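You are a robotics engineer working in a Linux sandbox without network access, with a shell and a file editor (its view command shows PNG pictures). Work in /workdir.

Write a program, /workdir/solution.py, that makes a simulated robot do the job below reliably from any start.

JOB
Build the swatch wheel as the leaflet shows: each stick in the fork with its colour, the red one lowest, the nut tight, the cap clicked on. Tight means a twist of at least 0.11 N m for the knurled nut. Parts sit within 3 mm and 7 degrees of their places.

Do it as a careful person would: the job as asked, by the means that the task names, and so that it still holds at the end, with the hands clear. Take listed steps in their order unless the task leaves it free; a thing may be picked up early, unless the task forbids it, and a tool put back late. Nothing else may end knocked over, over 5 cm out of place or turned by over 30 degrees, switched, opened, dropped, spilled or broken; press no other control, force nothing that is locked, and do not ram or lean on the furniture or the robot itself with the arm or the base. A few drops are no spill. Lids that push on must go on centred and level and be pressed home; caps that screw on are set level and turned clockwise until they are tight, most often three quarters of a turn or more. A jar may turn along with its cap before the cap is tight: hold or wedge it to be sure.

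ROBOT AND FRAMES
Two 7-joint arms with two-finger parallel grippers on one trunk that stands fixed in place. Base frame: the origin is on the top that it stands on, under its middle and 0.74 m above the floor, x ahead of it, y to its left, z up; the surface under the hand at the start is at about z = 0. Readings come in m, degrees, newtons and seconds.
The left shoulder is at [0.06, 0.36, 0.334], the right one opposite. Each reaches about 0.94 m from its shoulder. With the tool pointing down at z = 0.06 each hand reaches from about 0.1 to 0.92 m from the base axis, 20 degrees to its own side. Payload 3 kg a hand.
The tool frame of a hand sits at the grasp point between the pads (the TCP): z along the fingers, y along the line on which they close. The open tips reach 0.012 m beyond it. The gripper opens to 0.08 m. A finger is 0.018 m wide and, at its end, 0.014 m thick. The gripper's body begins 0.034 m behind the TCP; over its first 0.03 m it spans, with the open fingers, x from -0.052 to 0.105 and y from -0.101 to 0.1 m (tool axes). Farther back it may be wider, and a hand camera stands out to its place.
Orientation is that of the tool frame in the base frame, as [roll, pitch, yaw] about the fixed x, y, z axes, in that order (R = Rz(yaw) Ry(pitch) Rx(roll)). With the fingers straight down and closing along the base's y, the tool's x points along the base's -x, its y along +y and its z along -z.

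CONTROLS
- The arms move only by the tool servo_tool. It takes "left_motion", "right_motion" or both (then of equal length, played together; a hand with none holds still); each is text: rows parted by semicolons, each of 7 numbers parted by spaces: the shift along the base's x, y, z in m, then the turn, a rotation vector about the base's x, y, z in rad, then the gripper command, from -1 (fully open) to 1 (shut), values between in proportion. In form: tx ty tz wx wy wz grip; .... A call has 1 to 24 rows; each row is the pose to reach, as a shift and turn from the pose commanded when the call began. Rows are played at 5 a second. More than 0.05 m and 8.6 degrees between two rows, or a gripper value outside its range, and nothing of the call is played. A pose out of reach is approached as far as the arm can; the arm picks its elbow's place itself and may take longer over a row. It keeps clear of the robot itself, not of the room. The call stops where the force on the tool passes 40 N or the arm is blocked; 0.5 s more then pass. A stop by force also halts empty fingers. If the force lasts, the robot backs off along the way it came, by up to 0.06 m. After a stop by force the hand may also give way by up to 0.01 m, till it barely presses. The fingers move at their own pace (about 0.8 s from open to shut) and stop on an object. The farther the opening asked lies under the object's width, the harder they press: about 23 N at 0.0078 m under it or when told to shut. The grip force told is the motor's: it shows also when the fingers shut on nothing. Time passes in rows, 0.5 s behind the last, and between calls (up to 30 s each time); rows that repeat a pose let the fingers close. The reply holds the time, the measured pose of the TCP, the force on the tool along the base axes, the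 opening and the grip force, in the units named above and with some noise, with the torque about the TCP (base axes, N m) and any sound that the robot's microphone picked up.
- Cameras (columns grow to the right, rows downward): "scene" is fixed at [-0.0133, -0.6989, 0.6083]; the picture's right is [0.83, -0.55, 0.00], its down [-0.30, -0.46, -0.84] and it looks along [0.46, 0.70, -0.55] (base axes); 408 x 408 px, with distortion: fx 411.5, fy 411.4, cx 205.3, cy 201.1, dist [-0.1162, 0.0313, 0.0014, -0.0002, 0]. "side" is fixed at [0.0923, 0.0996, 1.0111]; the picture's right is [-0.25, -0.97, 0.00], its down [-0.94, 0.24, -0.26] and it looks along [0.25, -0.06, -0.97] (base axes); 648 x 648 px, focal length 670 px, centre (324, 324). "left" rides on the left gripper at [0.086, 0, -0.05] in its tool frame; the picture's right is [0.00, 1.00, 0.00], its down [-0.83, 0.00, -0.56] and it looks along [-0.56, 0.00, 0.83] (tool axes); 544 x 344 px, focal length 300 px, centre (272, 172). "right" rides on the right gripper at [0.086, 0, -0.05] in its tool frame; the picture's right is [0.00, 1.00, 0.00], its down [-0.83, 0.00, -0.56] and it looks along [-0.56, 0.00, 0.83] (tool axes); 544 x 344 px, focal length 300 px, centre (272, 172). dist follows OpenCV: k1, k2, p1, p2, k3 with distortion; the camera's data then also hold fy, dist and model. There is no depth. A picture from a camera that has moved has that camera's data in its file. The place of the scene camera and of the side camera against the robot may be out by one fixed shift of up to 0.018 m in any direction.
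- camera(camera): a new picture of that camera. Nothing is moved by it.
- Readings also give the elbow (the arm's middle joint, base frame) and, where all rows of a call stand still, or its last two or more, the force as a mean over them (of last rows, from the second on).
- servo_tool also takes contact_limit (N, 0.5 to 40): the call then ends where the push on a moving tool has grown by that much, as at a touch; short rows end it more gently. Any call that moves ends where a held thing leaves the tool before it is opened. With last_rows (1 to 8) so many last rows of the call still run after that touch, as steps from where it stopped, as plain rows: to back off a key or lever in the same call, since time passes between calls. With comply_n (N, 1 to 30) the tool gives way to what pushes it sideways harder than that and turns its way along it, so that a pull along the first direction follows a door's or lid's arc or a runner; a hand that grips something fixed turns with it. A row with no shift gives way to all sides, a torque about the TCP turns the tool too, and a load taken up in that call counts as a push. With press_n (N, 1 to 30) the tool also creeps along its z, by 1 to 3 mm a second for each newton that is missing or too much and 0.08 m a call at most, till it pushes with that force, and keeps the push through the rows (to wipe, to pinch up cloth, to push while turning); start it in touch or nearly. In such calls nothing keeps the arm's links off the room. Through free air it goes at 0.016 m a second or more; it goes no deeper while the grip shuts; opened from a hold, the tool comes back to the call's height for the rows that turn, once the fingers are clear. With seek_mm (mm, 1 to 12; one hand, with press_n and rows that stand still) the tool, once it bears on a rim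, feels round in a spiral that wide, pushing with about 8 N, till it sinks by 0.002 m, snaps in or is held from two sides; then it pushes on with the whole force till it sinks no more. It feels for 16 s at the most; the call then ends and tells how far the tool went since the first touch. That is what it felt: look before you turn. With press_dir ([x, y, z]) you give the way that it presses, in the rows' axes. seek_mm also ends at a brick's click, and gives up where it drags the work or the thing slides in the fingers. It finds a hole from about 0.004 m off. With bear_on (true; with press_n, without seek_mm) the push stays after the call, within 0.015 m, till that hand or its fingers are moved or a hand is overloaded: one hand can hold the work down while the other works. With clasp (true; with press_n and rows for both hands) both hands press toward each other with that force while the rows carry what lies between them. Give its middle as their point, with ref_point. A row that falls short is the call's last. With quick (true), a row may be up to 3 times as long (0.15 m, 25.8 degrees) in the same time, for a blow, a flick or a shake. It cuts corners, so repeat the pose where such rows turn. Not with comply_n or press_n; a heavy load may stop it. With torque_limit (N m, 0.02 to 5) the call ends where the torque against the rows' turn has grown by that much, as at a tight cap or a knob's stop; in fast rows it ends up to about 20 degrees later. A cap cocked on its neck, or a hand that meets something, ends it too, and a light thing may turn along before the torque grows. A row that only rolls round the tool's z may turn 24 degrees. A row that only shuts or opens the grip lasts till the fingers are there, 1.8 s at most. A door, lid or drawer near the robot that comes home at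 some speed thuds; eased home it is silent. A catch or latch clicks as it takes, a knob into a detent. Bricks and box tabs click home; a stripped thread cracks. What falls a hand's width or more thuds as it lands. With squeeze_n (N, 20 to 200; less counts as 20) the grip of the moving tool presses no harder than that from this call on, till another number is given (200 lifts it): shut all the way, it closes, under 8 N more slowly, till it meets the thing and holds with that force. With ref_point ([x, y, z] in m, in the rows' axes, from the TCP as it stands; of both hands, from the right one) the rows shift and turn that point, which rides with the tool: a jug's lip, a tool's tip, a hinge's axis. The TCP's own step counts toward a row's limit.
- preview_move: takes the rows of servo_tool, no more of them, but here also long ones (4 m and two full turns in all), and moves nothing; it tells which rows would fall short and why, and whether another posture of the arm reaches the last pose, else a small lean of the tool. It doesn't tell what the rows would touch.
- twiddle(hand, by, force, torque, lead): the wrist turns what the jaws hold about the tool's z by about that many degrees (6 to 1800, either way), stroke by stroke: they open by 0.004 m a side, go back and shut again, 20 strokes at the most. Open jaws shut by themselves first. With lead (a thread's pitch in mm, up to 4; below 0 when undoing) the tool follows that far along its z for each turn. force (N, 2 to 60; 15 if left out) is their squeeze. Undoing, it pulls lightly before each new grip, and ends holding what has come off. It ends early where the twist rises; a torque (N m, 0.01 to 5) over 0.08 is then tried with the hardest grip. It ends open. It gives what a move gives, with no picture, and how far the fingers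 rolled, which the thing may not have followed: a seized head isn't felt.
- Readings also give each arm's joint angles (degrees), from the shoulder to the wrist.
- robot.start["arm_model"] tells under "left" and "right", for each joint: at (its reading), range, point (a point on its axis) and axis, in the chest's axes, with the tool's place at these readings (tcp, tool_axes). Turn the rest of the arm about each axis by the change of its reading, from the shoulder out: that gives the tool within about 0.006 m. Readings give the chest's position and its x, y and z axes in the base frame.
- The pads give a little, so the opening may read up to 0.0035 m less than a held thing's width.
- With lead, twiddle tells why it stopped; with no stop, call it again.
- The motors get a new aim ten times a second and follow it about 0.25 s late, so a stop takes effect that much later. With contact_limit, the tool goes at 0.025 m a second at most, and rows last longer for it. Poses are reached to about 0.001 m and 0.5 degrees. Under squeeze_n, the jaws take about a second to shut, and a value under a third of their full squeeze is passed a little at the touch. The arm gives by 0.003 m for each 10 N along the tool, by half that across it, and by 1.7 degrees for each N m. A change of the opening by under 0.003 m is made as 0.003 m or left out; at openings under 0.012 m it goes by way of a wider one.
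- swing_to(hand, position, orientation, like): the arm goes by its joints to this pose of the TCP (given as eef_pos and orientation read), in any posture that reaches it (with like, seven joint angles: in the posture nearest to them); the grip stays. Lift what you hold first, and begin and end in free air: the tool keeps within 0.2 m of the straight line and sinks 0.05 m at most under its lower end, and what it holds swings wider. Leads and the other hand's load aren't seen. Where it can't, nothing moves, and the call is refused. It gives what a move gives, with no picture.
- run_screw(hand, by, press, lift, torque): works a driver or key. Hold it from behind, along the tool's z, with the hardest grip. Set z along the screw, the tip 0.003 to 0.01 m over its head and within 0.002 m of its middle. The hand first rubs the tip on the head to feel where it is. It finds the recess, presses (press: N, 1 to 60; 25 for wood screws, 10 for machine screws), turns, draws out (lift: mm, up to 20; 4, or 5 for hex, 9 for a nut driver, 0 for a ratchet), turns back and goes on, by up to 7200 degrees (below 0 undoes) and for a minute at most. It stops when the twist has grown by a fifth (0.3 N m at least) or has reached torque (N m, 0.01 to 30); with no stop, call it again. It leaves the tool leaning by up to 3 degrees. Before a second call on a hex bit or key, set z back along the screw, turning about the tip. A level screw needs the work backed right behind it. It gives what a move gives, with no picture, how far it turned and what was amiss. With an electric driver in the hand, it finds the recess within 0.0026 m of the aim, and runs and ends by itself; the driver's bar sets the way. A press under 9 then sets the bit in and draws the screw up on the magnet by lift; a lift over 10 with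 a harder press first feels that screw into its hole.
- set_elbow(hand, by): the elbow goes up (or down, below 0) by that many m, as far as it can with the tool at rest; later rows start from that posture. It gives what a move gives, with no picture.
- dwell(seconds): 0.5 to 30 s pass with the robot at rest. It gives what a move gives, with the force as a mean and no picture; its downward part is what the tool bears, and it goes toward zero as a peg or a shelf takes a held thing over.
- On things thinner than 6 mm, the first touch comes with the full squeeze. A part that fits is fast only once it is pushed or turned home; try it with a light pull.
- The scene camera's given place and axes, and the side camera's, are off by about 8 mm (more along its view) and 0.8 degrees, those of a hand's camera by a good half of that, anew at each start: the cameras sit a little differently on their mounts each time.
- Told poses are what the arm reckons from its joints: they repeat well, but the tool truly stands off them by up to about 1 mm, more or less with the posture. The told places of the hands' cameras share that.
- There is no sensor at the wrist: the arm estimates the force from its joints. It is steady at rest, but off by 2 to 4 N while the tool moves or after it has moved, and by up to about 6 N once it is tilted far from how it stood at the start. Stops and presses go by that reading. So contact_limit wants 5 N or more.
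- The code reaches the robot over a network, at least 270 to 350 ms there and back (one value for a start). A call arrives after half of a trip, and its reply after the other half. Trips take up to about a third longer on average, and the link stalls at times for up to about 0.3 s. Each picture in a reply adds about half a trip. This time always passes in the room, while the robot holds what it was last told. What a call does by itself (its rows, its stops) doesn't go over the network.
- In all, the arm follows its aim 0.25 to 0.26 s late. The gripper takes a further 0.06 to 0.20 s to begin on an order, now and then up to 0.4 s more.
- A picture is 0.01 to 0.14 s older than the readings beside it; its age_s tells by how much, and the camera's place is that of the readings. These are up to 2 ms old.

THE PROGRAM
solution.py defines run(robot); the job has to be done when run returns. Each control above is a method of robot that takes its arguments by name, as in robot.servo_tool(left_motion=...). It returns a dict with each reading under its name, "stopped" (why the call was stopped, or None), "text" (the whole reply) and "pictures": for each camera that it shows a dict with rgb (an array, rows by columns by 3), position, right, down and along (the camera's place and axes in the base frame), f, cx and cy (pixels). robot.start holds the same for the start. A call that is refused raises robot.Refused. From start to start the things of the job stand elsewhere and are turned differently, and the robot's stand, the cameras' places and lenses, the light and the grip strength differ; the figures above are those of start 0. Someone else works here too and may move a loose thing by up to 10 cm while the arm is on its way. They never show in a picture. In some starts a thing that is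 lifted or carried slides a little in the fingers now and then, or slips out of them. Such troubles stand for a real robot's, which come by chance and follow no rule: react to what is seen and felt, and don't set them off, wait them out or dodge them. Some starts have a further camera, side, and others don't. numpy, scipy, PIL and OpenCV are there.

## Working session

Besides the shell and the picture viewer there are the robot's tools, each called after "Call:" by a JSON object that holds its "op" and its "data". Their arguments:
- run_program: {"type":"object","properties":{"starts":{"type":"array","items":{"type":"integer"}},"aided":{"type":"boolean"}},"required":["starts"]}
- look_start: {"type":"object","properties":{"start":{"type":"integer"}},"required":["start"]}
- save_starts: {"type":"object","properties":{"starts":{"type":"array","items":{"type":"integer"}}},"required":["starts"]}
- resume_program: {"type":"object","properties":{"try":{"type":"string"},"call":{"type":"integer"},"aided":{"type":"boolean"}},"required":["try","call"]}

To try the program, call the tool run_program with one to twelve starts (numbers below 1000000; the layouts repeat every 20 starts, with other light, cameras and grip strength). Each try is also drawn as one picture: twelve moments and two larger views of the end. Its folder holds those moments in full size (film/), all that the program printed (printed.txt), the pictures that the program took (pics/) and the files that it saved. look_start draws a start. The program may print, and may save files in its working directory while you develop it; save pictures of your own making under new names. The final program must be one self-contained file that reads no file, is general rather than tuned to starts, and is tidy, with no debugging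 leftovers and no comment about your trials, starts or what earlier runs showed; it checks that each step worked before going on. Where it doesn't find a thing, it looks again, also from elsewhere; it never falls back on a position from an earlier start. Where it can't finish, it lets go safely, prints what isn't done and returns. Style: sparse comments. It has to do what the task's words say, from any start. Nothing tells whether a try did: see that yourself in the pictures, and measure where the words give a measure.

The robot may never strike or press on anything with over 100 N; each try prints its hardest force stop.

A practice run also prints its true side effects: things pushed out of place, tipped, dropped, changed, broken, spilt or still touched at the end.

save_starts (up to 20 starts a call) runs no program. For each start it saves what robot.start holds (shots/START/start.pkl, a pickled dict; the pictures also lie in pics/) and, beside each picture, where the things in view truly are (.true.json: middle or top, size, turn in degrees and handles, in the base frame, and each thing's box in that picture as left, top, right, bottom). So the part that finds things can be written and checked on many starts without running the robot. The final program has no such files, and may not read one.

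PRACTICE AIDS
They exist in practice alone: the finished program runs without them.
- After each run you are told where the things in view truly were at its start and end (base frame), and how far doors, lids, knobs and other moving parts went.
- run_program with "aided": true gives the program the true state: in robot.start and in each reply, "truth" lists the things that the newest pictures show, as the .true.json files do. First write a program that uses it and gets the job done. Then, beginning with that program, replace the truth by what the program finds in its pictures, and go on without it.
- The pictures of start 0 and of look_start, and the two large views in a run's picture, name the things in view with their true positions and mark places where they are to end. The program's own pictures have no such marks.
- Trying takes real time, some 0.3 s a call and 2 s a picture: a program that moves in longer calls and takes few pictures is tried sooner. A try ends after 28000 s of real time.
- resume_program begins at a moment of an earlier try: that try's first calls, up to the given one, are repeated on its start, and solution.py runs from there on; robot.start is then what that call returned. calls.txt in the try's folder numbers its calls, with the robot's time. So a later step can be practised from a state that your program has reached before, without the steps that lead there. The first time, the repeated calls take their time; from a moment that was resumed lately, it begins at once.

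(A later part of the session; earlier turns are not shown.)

```bash
cd /workdir; cat src/8_job.py
```

```text
Step = namedtuple('Step', 'title thing action tries needed')


class Job:
    def __init__(self, robot):
        self.robot = robot
        self.room = Room([Arm(robot, 'left'), Arm(robot, 'right')])
        self.lookout, self.planner = Lookout(self.room), Planner(self.room)
        self.setbacks, self.last_grasp, self.at_pin, self.last_seen = 0, None, None, None

    # Taking and letting go

    def take(self, name, plan):
        """Tells whether the thing lay face down."""
        def at_thing():
            return footing(name, room.loose[name]) @ grasp.pose

        room, arm, grasp = self.room, plan.arm, plan.grasp
        dbg('PLAN', name, arm.side, round(plan.cost, 2), 'lean', grasp.lean, grasp.pose[:3, 3] * 1e3, grasp.shallow, plan.pick, plan.place)
        self.last_grasp = name, arm.side, grasp.lean
        room.go(arm, above(at_thing()), plan.pick)
        arm.move(opening=grasp.opening, rest=2)
        view = arm.look()
        self.lookout.sight(view, name, 0.015)
        if name in COLOURS:
            self.lookout.check_colour(view, name)
        face_down = name in COLOURS and shows_its_back(view, room.loose[name])
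        arm.go_on(above(at_thing(), 0.025))
        view = arm.look()
        self.lookout.sight(view, name, 0.006)
        face_down |= name == 'nut' and shows_its_boss(view, room.loose[name])
        arm.go_on(at_thing() @ shift(z=-0.002 * grasp.shallow), step=0.003, contact_limit=8)
        if grasp.shallow:
            arm.touch(at_thing() @ shift(z=0.002), 0.0005)
        arm.move(opening=0.0)
        if not 0.48 * grasp.width < arm.width < grasp.width + 0.003:
            raise Trouble('the fingers missed the %s' % title(name))
        thing = room.loose.pop(name)
        arm.holds, arm.held, arm.grasp = name, inv(arm.pose) @ thing, grasp
        arm.held[1, 3] -= apply(arm.held, (grasp.pose[0, 3], 0, 0) if name in COLOURS else (0, 0, HEIGHT[name] / 2))[1]
        arm.move(shift(z=0.02) @ arm.aim, step=0.01, rest=0)
        arm.move(above(arm.aim, 0.08))
        self.check_held(arm)
        return face_down

    def check_held(self, arm):
        if arm.width < EMPTY:
            raise Trouble('the %s slipped out of the fingers' % title(arm.holds))

    def check_grip(self, arm):
        """Looks at how a thing sits in the fingers, before it goes on the pin."""
        self.check_held(arm)
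        if self.lookout.sight_held(arm.look()) < 0.35 and self.setbacks < 2:
            raise Trouble('the %s is not in the fingers as it was' % title(arm.holds))

    def carry(self, arm, T, joints=None):
        self.room.go(arm, T, joints)
        arm.move()
        self.check_held(arm)

    def release(self, arm, gap):
        arm.move(opening=arm.width + gap)
        arm.holds = None

    def set_down(self, arm, T, joints):
        name = arm.holds
        self.carry(arm, above(T), joints)
        arm.go_on(above(T, 0.015))
        arm.move(T, step=0.002, contact_limit=8)
        self.check_held(arm)
        self.lookout.note(name, at_rest(name, arm.pose @ arm.held))
        self.release(arm, 0.014)
        arm.move(above(arm.aim))

    def reach_in(self, name, plan):
        """Brings the fingers to just before their place at a thing that lies awkwardly. Gives that place."""
        arm, grasp = plan.arm, plan.grasp
        high, back, T = way_in(footing(name, self.room.loose[name]) @ grasp.pose)
        dbg('REACH', name, arm.side, round(plan.cost, 2), 'lean', grasp.lean, 'w', grasp.width, grasp.opening, (inv(self.room.loose[name]) @ T)[:3, 3] * 1e3, grasp.shallow, ((plan.way[0] if plan.way else plan.goal) - T)[:3, 3] * 1e3)
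        self.last_grasp = name, arm.side, grasp.lean
        self.room.go(arm, high, plan.pick)
        arm.move(opening=grasp.opening, rest=4)
        arm.go_on(back, step=0.005, contact_limit=8)
        arm.go_on(T @ shift(z=-0.004), step=0.003, contact_limit=8)
        return T

    def free(self, name, plan):
        """Slides a thing out from among others and lays it on the bare top."""
        room, arm, grasp = self.room, plan.arm, plan.grasp
        try:
            T = self.reach_in(name, plan)
            arm.touch(T @ shift(z=0.002 * grasp.shallow), 0.001)
            arm.move(opening=0.0)
            if not (EMPTY if name in COLOURS else 0.48 * grasp.width) < arm.width < grasp.width + 0.004:
                raise Trouble('the fingers missed the %s' % title(name))
            for pose in plan.way:
                arm.go_on(pose, step=0.003, contact_limit=10)
                if arm.width < EMPTY:
                    raise Trouble('the %s slipped out of the fingers' % title(name))
        except Trouble:
            arm.move(opening=grasp.opening)
            arm.back_out()
            raise
        arm.holds, arm.held, arm.grasp = name, inv(T) @ room.loose.pop(name), grasp
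        arm.move(shift(z=0.03) @ arm.aim)
        self.set_down(arm, plan.goal, plan.place)
        self.lookout.search(name, middle_of(name, room.loose[name]))

    def drag(self, name, plan):
        arm = plan.arm
        try:
            T = self.reach_in(name, plan)
            way = (plan.goal - T)[:3, 3]
            arm.move(shift(z=-0.004) @ T, step=0.001, contact_limit=6)
            arm.move(shift(*way) @ arm.aim, step=0.004, press_n=6, press_dir=[0, 0, -1])
        finally:
            arm.back_out()
        self.lookout.search(name, middle_of(name, self.room.loose[name]) + way)

    def turn_over(self, giver):
        """Passes a stick or the nut to the other hand, which takes it from the far side and lays it down."""
        def facing(arm, away, lean):
            return shift(0.42, away * arm.outward, 0.46) @ turn('z', 90 * arm.outward) @ pointing_down(lean)

        taker, back = self.room.other(giver), shift(z=-0.12)
        self.carry(giver, facing(giver, 0, 60))
        giver.go_on(facing(giver, 0, 90 + giver.grasp.lean / 2))
        self.check_held(giver)
        self.lookout.sight_held(giver.look())
        if giver.holds in COLOURS:
            grasp, turned = stick_grasp(0.075, 0), giver.held @ turn('x', 180)
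        else:
            grasp = part_grasp(2 * RADIUS['nut'], 90 * taker.outward)
            turned = shift(*apply(giver.held, (0, 0, HEIGHT['nut'])))
        T = giver.pose @ turned @ grasp.pose
        self.room.go(taker, facing(taker, 0.14, 60), alone=False)
        taker.go_on(T @ back, opening=grasp.width + 0.018)
        if not taker.move(T, step=0.01, contact_limit=10):
            taker.move(opening=0.0)
        if 0.48 * grasp.width < taker.width < grasp.width + 0.01:
            taker.holds, taker.held, taker.grasp = giver.holds, inv(grasp.pose), grasp
        self.release(giver if taker.holds else taker, 0.014)
        for arm in (giver, taker):
            arm.move(arm.aim @ back)
        self.empty_hands()

    def make_ready(self, name):
        """Frees a thing, moves it or stands it up, until there is a plan to fit it. Gives that plan."""
        room, planner, moved = self.room, self.planner, False
        if name not in room.loose:
            self.lookout.search(name)
        for _ in range(8):
            if name in room.astray:
                self.get_out(name)
                continue
            if name in self.lookout.doubted:
                self.lookout.examine(name)
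            lies = name in PROFILES and not is_upright(room.loose[name])
            plan = planner.standing(name) if lies else planner.fitting(name)
            move = None if plan and (plan.cost < 5 or moved) else planner.moving(name)
            if move and (not plan or move.cost + 3 < plan.cost):
                plan, moved = move, True
            elif plan and not lies:
                return plan
            if plan:
                self.take(name, plan)
                self.set_down(plan.arm, plan.goal, plan.place)
            else:
                self.lookout.search(name, middle_of(name, room.loose[name]))
                room.astray.add(name)
        raise Trouble('the %s cannot be laid ready' % title(name))

    def get_out(self, name):
        for choose, do in ((self.planner.freeing, self.free), (self.planner.dragging, self.drag)):
            plan = choose(name)
            if plan:
                return do(name, plan)
        raise Trouble('the %s cannot be reached' % title(name))

    # Onto the pin

    def fit(self, name, turns=0):
        plan = self.make_ready(name)
        arm = plan.arm
        if self.take(name, plan) and turns < 2:
            self.turn_over(arm)
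            return self.fit(name, turns + 1)
        self.at_pin = name
        if name in COLOURS:
            self.thread_stick(ORDER.index(name), plan)
        else:
            self.thread_part(name, plan)
        self.release(arm, 0.006 if name in COLOURS else 0.008)
        arm.move(shift(z=0.125 - arm.aim[2, 3]) @ arm.aim)
        if not self.is_in_place(name, arm.look()):
            raise Trouble('the %s is not in its place' % title(name))

    def is_in_place(self, name, view):
        """Checks a thing that was let go at the pin, and notes how it sits there."""
        room = self.room
        if name in COLOURS:
            k = ORDER.index(name)
            room.stack += stick_in_fork(view, k, self.lookout.sight_base(view, [room.base @ seat(k)]))
            return room.stack > k
        height = self.lookout.height_on_pin(name, view)
        room.on_pin.pop(name, None)
        if height is not None and height > DOWN_LEVEL[name]:
            self.lookout.note(name, room.base @ shift(z=height), astray=True)
        elif height is not None:
            room.loose.pop(name, None)
            room.on_pin[name] = height
        return name in room.on_pin

    def is_found_in_place(self, name, point):
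        """Looks for a thing that has been at the pin: there first, then round a point."""
        room = self.room
        room.loose.pop(name, None)
        if name in PROFILES:
            for view in self.lookout.views_of(room.base[:3, 3] + (0, 0, 0.04), 0.2, 2, 10):
                if self.is_in_place(name, view):
                    return True
        if name not in room.loose:
            self.lookout.search(name, point)
        if name in COLOURS and is_seated(room.loose[name], room.stack, room.base):
            room.loose.pop(name)
            room.stack += 1
        return name not in room.loose

    def thread_stick(self, k, plan):
        def over_pin(z, ahead):
            return base @ placed((0, 0, z), fork_yaw(k)) @ shift(ahead) @ inv(arm.held)

        room, arm = self.room, plan.arm
        self.carry(arm, threading_poses(room.base, k, arm.held)[0], plan.place)
        eye = apply(inv(arm.held), arm.mount[:3, 3])
        pin_in_sight = max(0.0, 0.045 + 0.07 * eye[0] / eye[2])
        for attempt, offset in enumerate((0, 0, 0.0009, -0.0009, 0.0016, -0.0016)):
            view = arm.look()
            self.lookout.sight_held(view)
            base = self.lookout.sight_base(view, [arm.pose @ arm.held])
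            hand = hand_body(threading_poses(base, k, arm.held)[1], 0.016)
            if room.clearance(arm, hand, room.other(arm).home_body, arm.holds) < -0.004:
                raise Trouble('the %s has tipped in the fingers' % title(arm.holds))
            arm.go_on(over_pin(PIN_TOP + 0.007, pin_in_sight), rest=2)
            self.check_grip(arm)
            arm.go_on(over_pin(PIN_TOP + 0.003, offset))
            dbg('hover', (inv(base) @ arm.pose @ arm.held)[:3, 3] * 1e3)
            stopped = arm.move(over_pin(PIN_TOP - 0.013, offset), step=0.0015, contact_limit=6)
            self.check_held(arm)
            if not stopped and self.lookout.ring_is_down(arm.look(), 0.08 + 0.05 * attempt):
                arm.move(threading_poses(base, k, arm.held)[1], step=0.003, contact_limit=8)
                return
            arm.go_on(shift(z=0.115 - (arm.aim @ arm.held)[2, 3]) @ arm.aim)
        raise Trouble('the %s does not go on the pin' % title(arm.holds))

    def thread_part(self, kind, plan):
        def at(z):
            return hub @ shift(z=z) @ inv(arm.held)

        def is_on():
            self.check_held(arm)
            return (inv(hub) @ arm.pose @ arm.held)[2, 3] < PIN_TOP - 0.004

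        arm = plan.arm
        arm.held = shift(*arm.held[:3, 3]) @ inv(pointing_down(plan.grasp.lean))
        self.carry(arm, plan.goal, plan.place)
        for each in self.room.arms:
            each.heard_click = False
        for attempt in range(4):
            view = arm.look()
            base = self.lookout.sight_base(view)
            self.lookout.sight_held(view)
            hub = base @ turn('z', yaw_of(plan.goal) + 180 - yaw_of(base))
            arm.go_on(at(PIN_TOP + 0.005), rest=2)
            self.check_grip(arm)
            arm.go_on(at(PIN_TOP + 0.002))
            arm.move(at(PIN_TOP - 0.005), step=0.001, contact_limit=6)
            if attempt and not is_on():
                arm.move(press_n=5, press_dir=[0, 0, -1], seek_mm=1 + attempt, rest=4)
            dbg('entry', (inv(hub) @ arm.pose @ arm.held)[:3, 3] * 1e3)
            if is_on():
                break
            arm.go_on(at(0.11))
        else:
            raise Trouble('the %s does not go on the pin' % kind)
        for _ in range(3):
            before = arm.aim[2, 3]
            if not arm.move(at(LET_GO_LEVEL[kind]), step=0.002, contact_limit=8) or before - arm.aim[2, 3] < 0.001:
                break
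        dbg('down', (inv(hub) @ arm.pose @ arm.held)[:3, 3] * 1e3)

    # Fastening

    def hand_to_hub(self, kind):
        """Brings an open hand over a part on the pin. Gives the arm, the tool's axes and the part's height."""
        for arm in (self.room.last, self.room.other(self.room.last)):
            found = self.planner.over_hub(kind, arm, 0)
            if found:
                self.room.go(arm, *found[1:])
                arm.move(opening=2 * RADIUS[kind] + 0.008, rest=2)
                return arm, turn('z', yaw_of(arm.aim) + 180) @ pointing_down(), self.height_of(kind, arm)
        raise Trouble('the hub is out of reach')

    def height_of(self, kind, arm):
        height = self.lookout.height_on_pin(kind, arm.look())
        if height is None or height > DOWN_LEVEL[kind]:
            raise Trouble('the %s is not down on the pin' % kind)
        self.room.on_pin[kind] = height
        return height

    def tighten_nut(self):
        """Stroke by stroke, centring the hand anew each time, as the base is loose."""
        def at_nut():
            return shift(*self.room.base[:2, 3], height + FINGER_TIP + 0.002) @ axes

        arm, axes, height = self.hand_to_hub('nut')
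        stops = strokes_at_home = 0
        for _ in range(45):
            arm.go_on(at_nut(), step=0.01)
            degrees = (height - HOME_LEVEL['nut']) / PITCH * 360 - 60
            stops = stops + 1 if arm.twiddle(np.clip(degrees, 50, STROKE)) else 0
            arm.go_on(at_nut(), rest=2)
            height = self.height_of('nut', arm)
            short = height - HOME_LEVEL['nut']
            strokes_at_home += short < 0.0004
            if (stops >= 2 and short < 0.0007 * (stops - 1)) or strokes_at_home > 10:
                arm.move(shift(z=0.05) @ arm.aim)
                return
            if stops == 5:
                break
        raise Trouble('the nut does not screw down tight')

    def press_cap(self):
        """With the shut fingers, ever harder, until it clicks."""
        def clicked():
            return any(each.heard_click for each in self.room.arms)

        arm, axes, height = self.hand_to_hub('cap')
        top = shift(*self.room.base[:2, 3], height + HEIGHT['cap'] + FINGER_TIP) @ axes
        for force, step in ((24, 0.001), (37, 0.001), (40, 0.005)):
            if not clicked():
                arm.go_on(shift(z=0.004) @ top, opening=0.0, rest=4)
                arm.move(shift(z=-0.0005) @ top, contact_limit=6)
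                arm.move(shift(z=-0.019) @ top, step=step, contact_limit=force)
                dbg('press', force, clicked())
        arm.go_on(shift(z=0.02) @ top, opening=0.03, rest=2)
        if self.height_of('cap', arm) > HOME_LEVEL['cap'] + 0.0007 and not clicked():
            raise Trouble('the cap has not clicked on')

    # The whole job

    def empty_hands(self):
        for arm in self.room.arms:
            if arm.opening == 0:
                arm.move(rest=3)
            if arm.holds and arm.width > EMPTY:
                arm.rise()
                choose = partial(self.planner.setting_down, arm.holds, arm, arm.held, arm.grasp)
                place = choose() or choose(anywhere=True)
                if not place:
                    raise Trouble('there is no free place for the %s' % title(arm.holds))
                self.set_down(arm, *place[1:])
            elif arm.opening == 0:
                self.release(arm, 0.01)

    def recover(self, name):
        """Empties the hands and finds the thing again. Tells whether it has come to its place after all."""
        room = self.room
        if room.last.holds or self.setbacks == 1:
            self.last_seen = room.last.pose[:3, 3] * (1, 1, 0)
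        self.planner.failures[self.last_grasp] += 1
        if 'base' in self.lookout.doubted:
            self.lookout.seek_base()
        self.empty_hands()
        if name is None:
            return False
        point = middle_of(name, room.loose[name]) if name in room.loose else self.last_seen
        if name != self.at_pin:
            self.lookout.search(name, point)
        elif self.is_found_in_place(name, point):
            return True
        if name == 'nut' and room.stack and not self.is_found_in_place('washer', room.base[:3, 3]):
            self.fit('washer')  # a falling nut can throw it off
        return False

    def finish(self):
        self.empty_hands()
        for arm in self.room.arms:
            self.room.park(arm)

    def attempt(self, step):
        self.last_grasp = None
        for self.setbacks in range(step.tries):
            try:
                if not (self.setbacks and self.recover(step.thing)):
                    step.action()
                return True
            except (Trouble, self.robot.Refused) as trouble:
                print('Setback:', trouble)
        return False

    def steps(self):
        """Things that are hard to take are laid ready first, while there is room round the wheel."""
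        yield Step('find the things', None, self.lookout.survey, 3, True)
        for name in PARTS:
            yield Step('lay the %s ready' % title(name), name, partial(self.make_ready, name), 3, False)
        for name in PARTS:
            yield Step('fit the %s' % title(name), name, partial(self.fit, name), 10, True)
            if name == 'nut':
                yield Step('tighten the nut', None, self.tighten_nut, 3, True)
        yield Step('click the cap on', None, self.press_cap, 3, True)

    def build(self):
        steps = list(self.steps())
        while steps and (self.attempt(steps[0]) or not steps[0].needed):
            steps.pop(0)
        left = [step.title for step in steps if step.needed]
        if not self.attempt(Step('clear the hands', None, self.finish, 3, True)):
            left.append('clear the hands')
        print('Not done: %s.' % ', '.join(left) if left else 'The swatch wheel is built.')


def run(robot):
    Job(robot).build()
```

```bash
cd /workdir; cat src/1_head.py src/2_view.py
```

```text
"""Builds the swatch wheel: collar, thirteen sticks, washer, nut and cap."""
import itertools
from collections import Counter, namedtuple
from functools import partial

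import cv2
import numpy as np
from scipy.ndimage import gaussian_filter
from scipy.optimize import least_squares, linear_sum_assignment
from scipy.spatial.transform import Rotation

# Lengths are in m and angles in degrees. Poses are 4 x 4 matrices in the robot's base frame.
COLOURS = {
    'red': (.82, .20, .21), 'orange': (1.05, .58, .26), 'yellow': (1.01, .91, .27),
    'green': (.37, .77, .55), 'teal': (.19, .57, .61), 'blue': (.28, .46, .90),
    'purple': (.60, .39, .87), 'pink': (1.0, .61, .79), 'white': (1.0, 1.04, 1.06),
    'beige': (.89, .78, .61), 'brown': (.46, .32, .26), 'grey': (.46, .49, .54),
    'black': (.19, .19, .20)}
ORDER = list(COLOURS)
PARTS = ['collar'] + ORDER + ['washer', 'nut', 'cap']
TABLE_TINT = np.array([0.84, 1.02, 1.17])

PLATE_TOP, PLATE_R, DOT_CIRCLE, DOT_R = 0.0122, 0.0901, 0.078, 0.0088
PIN_TOP, FORK_R, FORK_STEP = 0.0793, 0.065, 360 / 13
STICK_T, STICK_W, RING_R, HOLE_R, TIP_END = 0.002, 0.0111, 0.007, 0.00315, 0.119
STICK_MIDDLE = (0.055, 0, 0)
TABLE_LEVEL, RACK_LEVEL, FIRST_LEVEL, RAILS = 0.001, 0.017, 0.025, (0.014, 0.075)
PROFILES = {  # (radius, z) from the bottom up
    'collar': [(0.009, 0.0005), (0.009, 0.012)], 'washer': [(0.013, 0.0004), (0.013, 0.008)],
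    'nut': [(0.0125, 0.0038), (0.0125, 0.012)], 'cap': [(0.0077, 0.0002), (0.0077, 0.0147), (0.004, 0.02)]}
RADIUS = {kind: profile[0][0] for kind, profile in PROFILES.items()}
HEIGHT = {kind: profile[-1][1] for kind, profile in PROFILES.items()}
HOME_LEVEL = {'collar': 0.012, 'washer': 0.0495, 'nut': 0.059, 'cap': 0.0723}
LET_GO_LEVEL = {'collar': 0.034, 'washer': 0.0505, 'nut': 0.0629, 'cap': 0.0723}
DOWN_LEVEL = {'collar': 0.015, 'washer': 0.056, 'nut': 0.0655, 'cap': 0.0757}  # any higher, it is stuck on the pin
BLOB_LEVEL = 0.009  # about the height at which a loose part shows
PITCH, STROKE = 0.0008, 140
TIGHT = 0.17  # N m: what the job asks, and a margin for the arm's own error
LEAFLET_W, LEAFLET_DEPTH, LEAFLET_H = 0.43, 0.14, 0.28
FINGER_TIP, EMPTY = 0.012, 0.0004


def shift(x=0.0, y=0.0, z=0.0):
    T = np.eye(4)
    T[:3, 3] = x, y, z
    return T


def spin(vector):
    T = np.eye(4)
    T[:3, :3] = cv2.Rodrigues(np.asarray(vector, float))[0]
    return T


def turn(axis, degrees):
    return spin(np.eye(3)['xyz'.index(axis)] * np.radians(degrees))


def placed(point, yaw=0.0):
    return shift(*point) @ turn('z', yaw)


def pointing_down(lean=0.0):
    """Tool axes with the camera toward -x; a positive lean tips the hand toward +x."""
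    return turn('y', 180 + lean)


def nudged(T, step):
    return T @ shift(*step[:3]) @ spin(step[3:6])


def rotvec(T):
    return Rotation.from_matrix(T[:3, :3]).as_rotvec()


def yaw_of(T):
    return np.degrees(np.arctan2(T[1, 0], T[0, 0]))


def apply(T, points):
    return np.asarray(points, float) @ T[:3, :3].T + T[:3, 3]


def lowest(T, points):
    return apply(T, points)[:, 2].min()


def length(v):
    return np.linalg.norm(v, axis=-1)


def apart(A, B):
    return float(length(A[:2, 3] - B[:2, 3]))


def wrap(degrees):
    return (degrees + 180) % 360 - 180


def grid(*axes):
    return np.array(list(itertools.product(*axes)), float)


def title(name):
    return name + ' stick' if name in COLOURS else name


inv = np.linalg.inv


class Trouble(Exception):
    """A step did not work out; it may be tried again."""


class View:
    """A picture of a hand camera, with the tool's pose at that moment."""

    def __init__(self, picture, arm):
        self.arm, self.tool, self.width = arm, arm.pose.copy(), arm.width
        self.rgb = np.asarray(picture['rgb'], np.float32)
        self.focal = np.array([picture['f'], picture.get('fy') or picture['f']], float)
        self.centre = np.array([picture['cx'], picture['cy']], float) - 0.5
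        self.cover = np.full(self.rgb.shape[:2], -1, np.float32)  # how high the known things in each pixel stand
        self.dist = np.array(picture['dist'] if picture.get('dist') is not None else np.zeros(5), float)

    @property
    def camera(self):
        return self.tool @ self.arm.mount

    @property
    def eye(self):
        return self.camera[:3, 3]

    def eye_in(self, T):
        return apply(inv(T), self.eye)

    def at_level(self, point, z):
        """The point of that level which shows in the same pixel."""
        return self.eye + (point - self.eye) * (self.eye[2] - z) / (self.eye[2] - point[2])

    def project(self, points):
        P = apply(inv(self.camera), points)
        xy = np.clip(P[..., :2] / np.maximum(P[..., 2:], 1e-3), -20, 20)
        if self.dist.any():
            k1, k2, p1, p2, k3 = self.dist
            r2 = np.minimum((xy ** 2).sum(-1, keepdims=True), 1.5)
            xy = xy * (1 + r2 * (k1 + r2 * (k2 + r2 * k3)) + 2 * (xy @ [[p2], [p1]])) + r2 * [p2, p1]
        return xy * self.focal + self.centre

    def image(self, blur=0.0):
        """The picture with the camera's colour cast taken out."""
        rgb = self.rgb * self.arm.gains
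        return cv2.GaussianBlur(rgb, (0, 0), blur) if blur > 0.3 else rgb

    def open_area(self):
        """1 where the fingers are not in the way."""
        mask = np.ones(self.rgb.shape[:2], np.float32)
        w = self.width / 2
        for side in (-1, 1):
            corners = np.vstack([grid((-0.0105, 0.0105), (w - 0.0005, w + 0.016), [0.013]),
                                 grid((-0.012, 0.012), (w - 0.0005, w + 0.034), [-0.035])])
            uv = self.project(apply(self.tool, corners * [1, side, 1]))
            hull = cv2.convexHull(uv.round().astype(np.int32))
            cv2.fillConvexPoly(mask, hull, 0)
            cv2.polylines(mask, [hull], True, 0, self.arm.finger_margin)
        mask[:3] = mask[-3:] = mask[:, :3] = mask[:, -3:] = 0
        return mask

    def colours(self, points, blur=0.0):
        """The colours at these points, and whether they are in sight."""
        uv = self.project(points)
        return sample(self.image(blur), uv), self.shows(points, uv)

    def shows(self, points, uv):
        return (sample(self.open_area(), uv) > 0.5) & (points[..., 2] > sample(self.cover, uv) - 0.003)

    def plan(self, z, cell):
        """The picture laid out on the level z: its points, their colours and which are in sight."""
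        axis = self.camera[:3, 2]
        height = self.eye[2] - z
        middle = self.eye[:2] + axis[:2] * height / max(-axis[2], 0.5)
        low = np.maximum(middle - 1.4 * height, (-0.15, -0.72))
        high = np.minimum(middle + 1.4 * height, (0.85, 0.82))
        x, y = np.meshgrid(np.arange(low[0], high[0], cell), np.arange(low[1], high[1], cell), indexing='ij')
        points = np.stack([x, y, np.full_like(x, z)], -1)
        return (points,) + self.colours(points, 0.4 * cell * self.focal[0] / height)


def sample(image, uv):
    flat = uv.reshape(-1, 2).astype(np.float32)
    rows = np.zeros((len(flat) // 1024 + 1, 1024, 2), np.float32)
    rows.reshape(-1, 2)[:len(flat)] = flat
    values = cv2.remap(image, rows, None, cv2.INTER_LINEAR).reshape(-1, *image.shape[2:])
    return values[:len(flat)].reshape(uv.shape[:-1] + image.shape[2:])


# An outline is an array of rows: a point, the edge's direction (anticlockwise as seen), and a
# sign that is 1 where the inside is lighter, -1 where it is darker and 0 where either may be.
def circle(radius, z, sign=0, count=40, centre=(0, 0)):
    a = (np.arange(count) + 0.5) * 2 * np.pi / count
    c, s, zero = np.cos(a), np.sin(a), np.zeros(count)
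    return np.c_[centre[0] + radius * c, centre[1] + radius * s, zero + z, -s, c, zero, zero + sign]


def rim(radius, low, high, eye, sign=0, count=40, bore=False):
    """The edge of a flat disc, or of a bore in it, as it shows against what lies behind."""
    rows = circle(radius, high, sign, count)
    facing = ((eye - rows[:, :3])[:, :2] * rows[:, :2]).sum(1) > 0
    rows[facing != bore, 2] = low
    return rows


def silhouette(profile, eye, count=80):
    """The outline of a convex turned body, given by (radius, z) pairs."""
    P = np.vstack([circle(r, z, count=48)[:, :3] for r, z in profile])
    back = eye / length(eye)
    u = np.cross((0.3, 0.5, 0.01), back)
    flat = (P - eye) @ np.c_[u, np.cross(back, u)] / ((eye - P) @ back)[:, None]
    hull = cv2.convexHull((flat * 1e3).astype(np.float32), returnPoints=False)[:, 0]
    steps, spans = (np.roll(a[hull], -1, 0) - a[hull] for a in (P, flat))
    run = np.r_[0, np.cumsum(length(spans))]
    at = (np.arange(count) + 0.5) * run[-1] / count
    i = np.searchsorted(run, at) - 1
    part = ((at - run[i]) / (run[i + 1] - run[i]))[:, None]
    return np.c_[P[hull][i] + part * steps[i], steps[i] / length(steps[i])[:, None], np.zeros(count)]


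def image_edges(view, T, outline):
    """Pixels and outward unit normals of an outline in the picture."""
    uv = view.project(apply(T, outline[:, :3]))
    along = view.project(apply(T, outline[:, :3] + 1e-4 * outline[:, 3:6])) - uv
    return uv, along[:, ::-1] * [-1, 1] / np.maximum(length(along), 1e-9)[:, None]


def contrast(step, sign):
    """A step of colour as one number. Without a sign, hue counts for more than shade."""
    light = step.mean(-1)
    return np.where(sign == 0, np.hypot(0.6 * light, 1.4 * length(step - light[..., None])), sign * light)


def outline_scores(view, outline, poses, blur=0.8):
    """How well the picture shows the outline at each of these poses, from 0 to 1."""
    image, clear = view.image(blur), view.open_area()
    normal = image_edges(view, poses[len(poses) // 2], outline)[1] * (0.6 + blur)
    poses = np.asarray(poses)
    uv = view.project(np.einsum('nij,mj->nmi', poses[:, :3, :3], outline[:, :3]) + poses[:, None, :3, 3])
    step = np.log((sample(image, uv - normal) + 25) / (sample(image, uv + normal) + 25))
    return (np.tanh(contrast(step, outline[:, 6]) / 0.2) * sample(clear, uv)).mean(1)


def find_edges(view, T, outline, reach):
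    """The rows of an outline that are in sight, their normals, the edge's place along these, and how clear it is."""
    uv, normal = image_edges(view, T, outline)
    seen = view.shows(apply(T, outline[:, :3]), uv)
    outline, uv, normal, image = outline[seen], uv[seen], normal[seen], view.image(0.6)
    steps = np.arange(-reach - 1, reach + 1.1, 0.5)
    spots = uv[:, None] + steps[:, None] * normal[:, None]
    beside = normal[:, None, ::-1] * [0.8, -0.8]
    profile = sum(sample(image, spots + k * beside) for k in (-1, 0, 1)) / 3
    slope = contrast(profile[:, :-2] - profile[:, 2:], outline[:, 6:])
    left, mid, right = slope[:, :-2], slope[:, 1:-1], slope[:, 2:]
    peaks = np.where((mid >= left) & (mid > right), mid, 0)
    best = (peaks * np.exp(-(steps[2:-2] / reach) ** 2)).argmax(1)
    left, mid, right, peak = (a[np.arange(len(best)), best] for a in (left, mid, right, peaks))
    offset = steps[2:-2][best] + 0.25 * np.clip((right - left) / np.maximum(2 * mid - left - right, 1e-6), -1, 1)
    dimness = np.clip(120 / (profile.mean((1, 2)) + 20), 1, 1.6)
    return outline, normal, (uv * normal).sum(1) + offset, np.clip((peak * dimness - 1.5) / 6, 0, 1)


def fit_outline(views, outline_from, start, spread, reaches=(4, 3, 2, 1.5)):
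    """Fits a pose to the pictures' edges, in ever narrower searches (pixels).

    outline_from takes the eye in the thing's frame. Gives the pose and the share of the outline in sight that was met.
    """
    def misses(x):
        T, glow = nudged(start, x * scale), x[6] * scale[6]
        return np.concatenate([(view.project(apply(T, outline[:, :3])) * normal).sum(1) + outline[:, 6] * glow - target
                               for view, (outline, normal, target, _) in zip(views, edges)])

    scale, x = np.r_[spread[:3], np.radians(spread[3:]), 0.3], np.zeros(7)
    for reach in reaches:
        pose = nudged(start, x * scale)
        edges = [find_edges(view, pose, outline_from(view.eye_in(pose)), reach) for view in views]
        trust, tolerance = np.concatenate([e[3] for e in edges]), max(0.35, 0.2 * reach)
        if len(trust) < 8:
            return pose, 0.0
        for _ in range(4):
            miss = misses(x)
            J = np.array([misses(x + 1e-3 * e) - miss for e in np.eye(7)]).T / 1e-3
            weight = trust / (1 + (miss / tolerance) ** 2) / (2 * tolerance) ** 2
            x = x - np.linalg.solve(J.T @ (J * weight[:, None]) + np.eye(7), J.T @ (weight * miss) + x)
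    return nudged(start, x * scale), float((trust * (abs(misses(x)) < 0.9)).mean())
```

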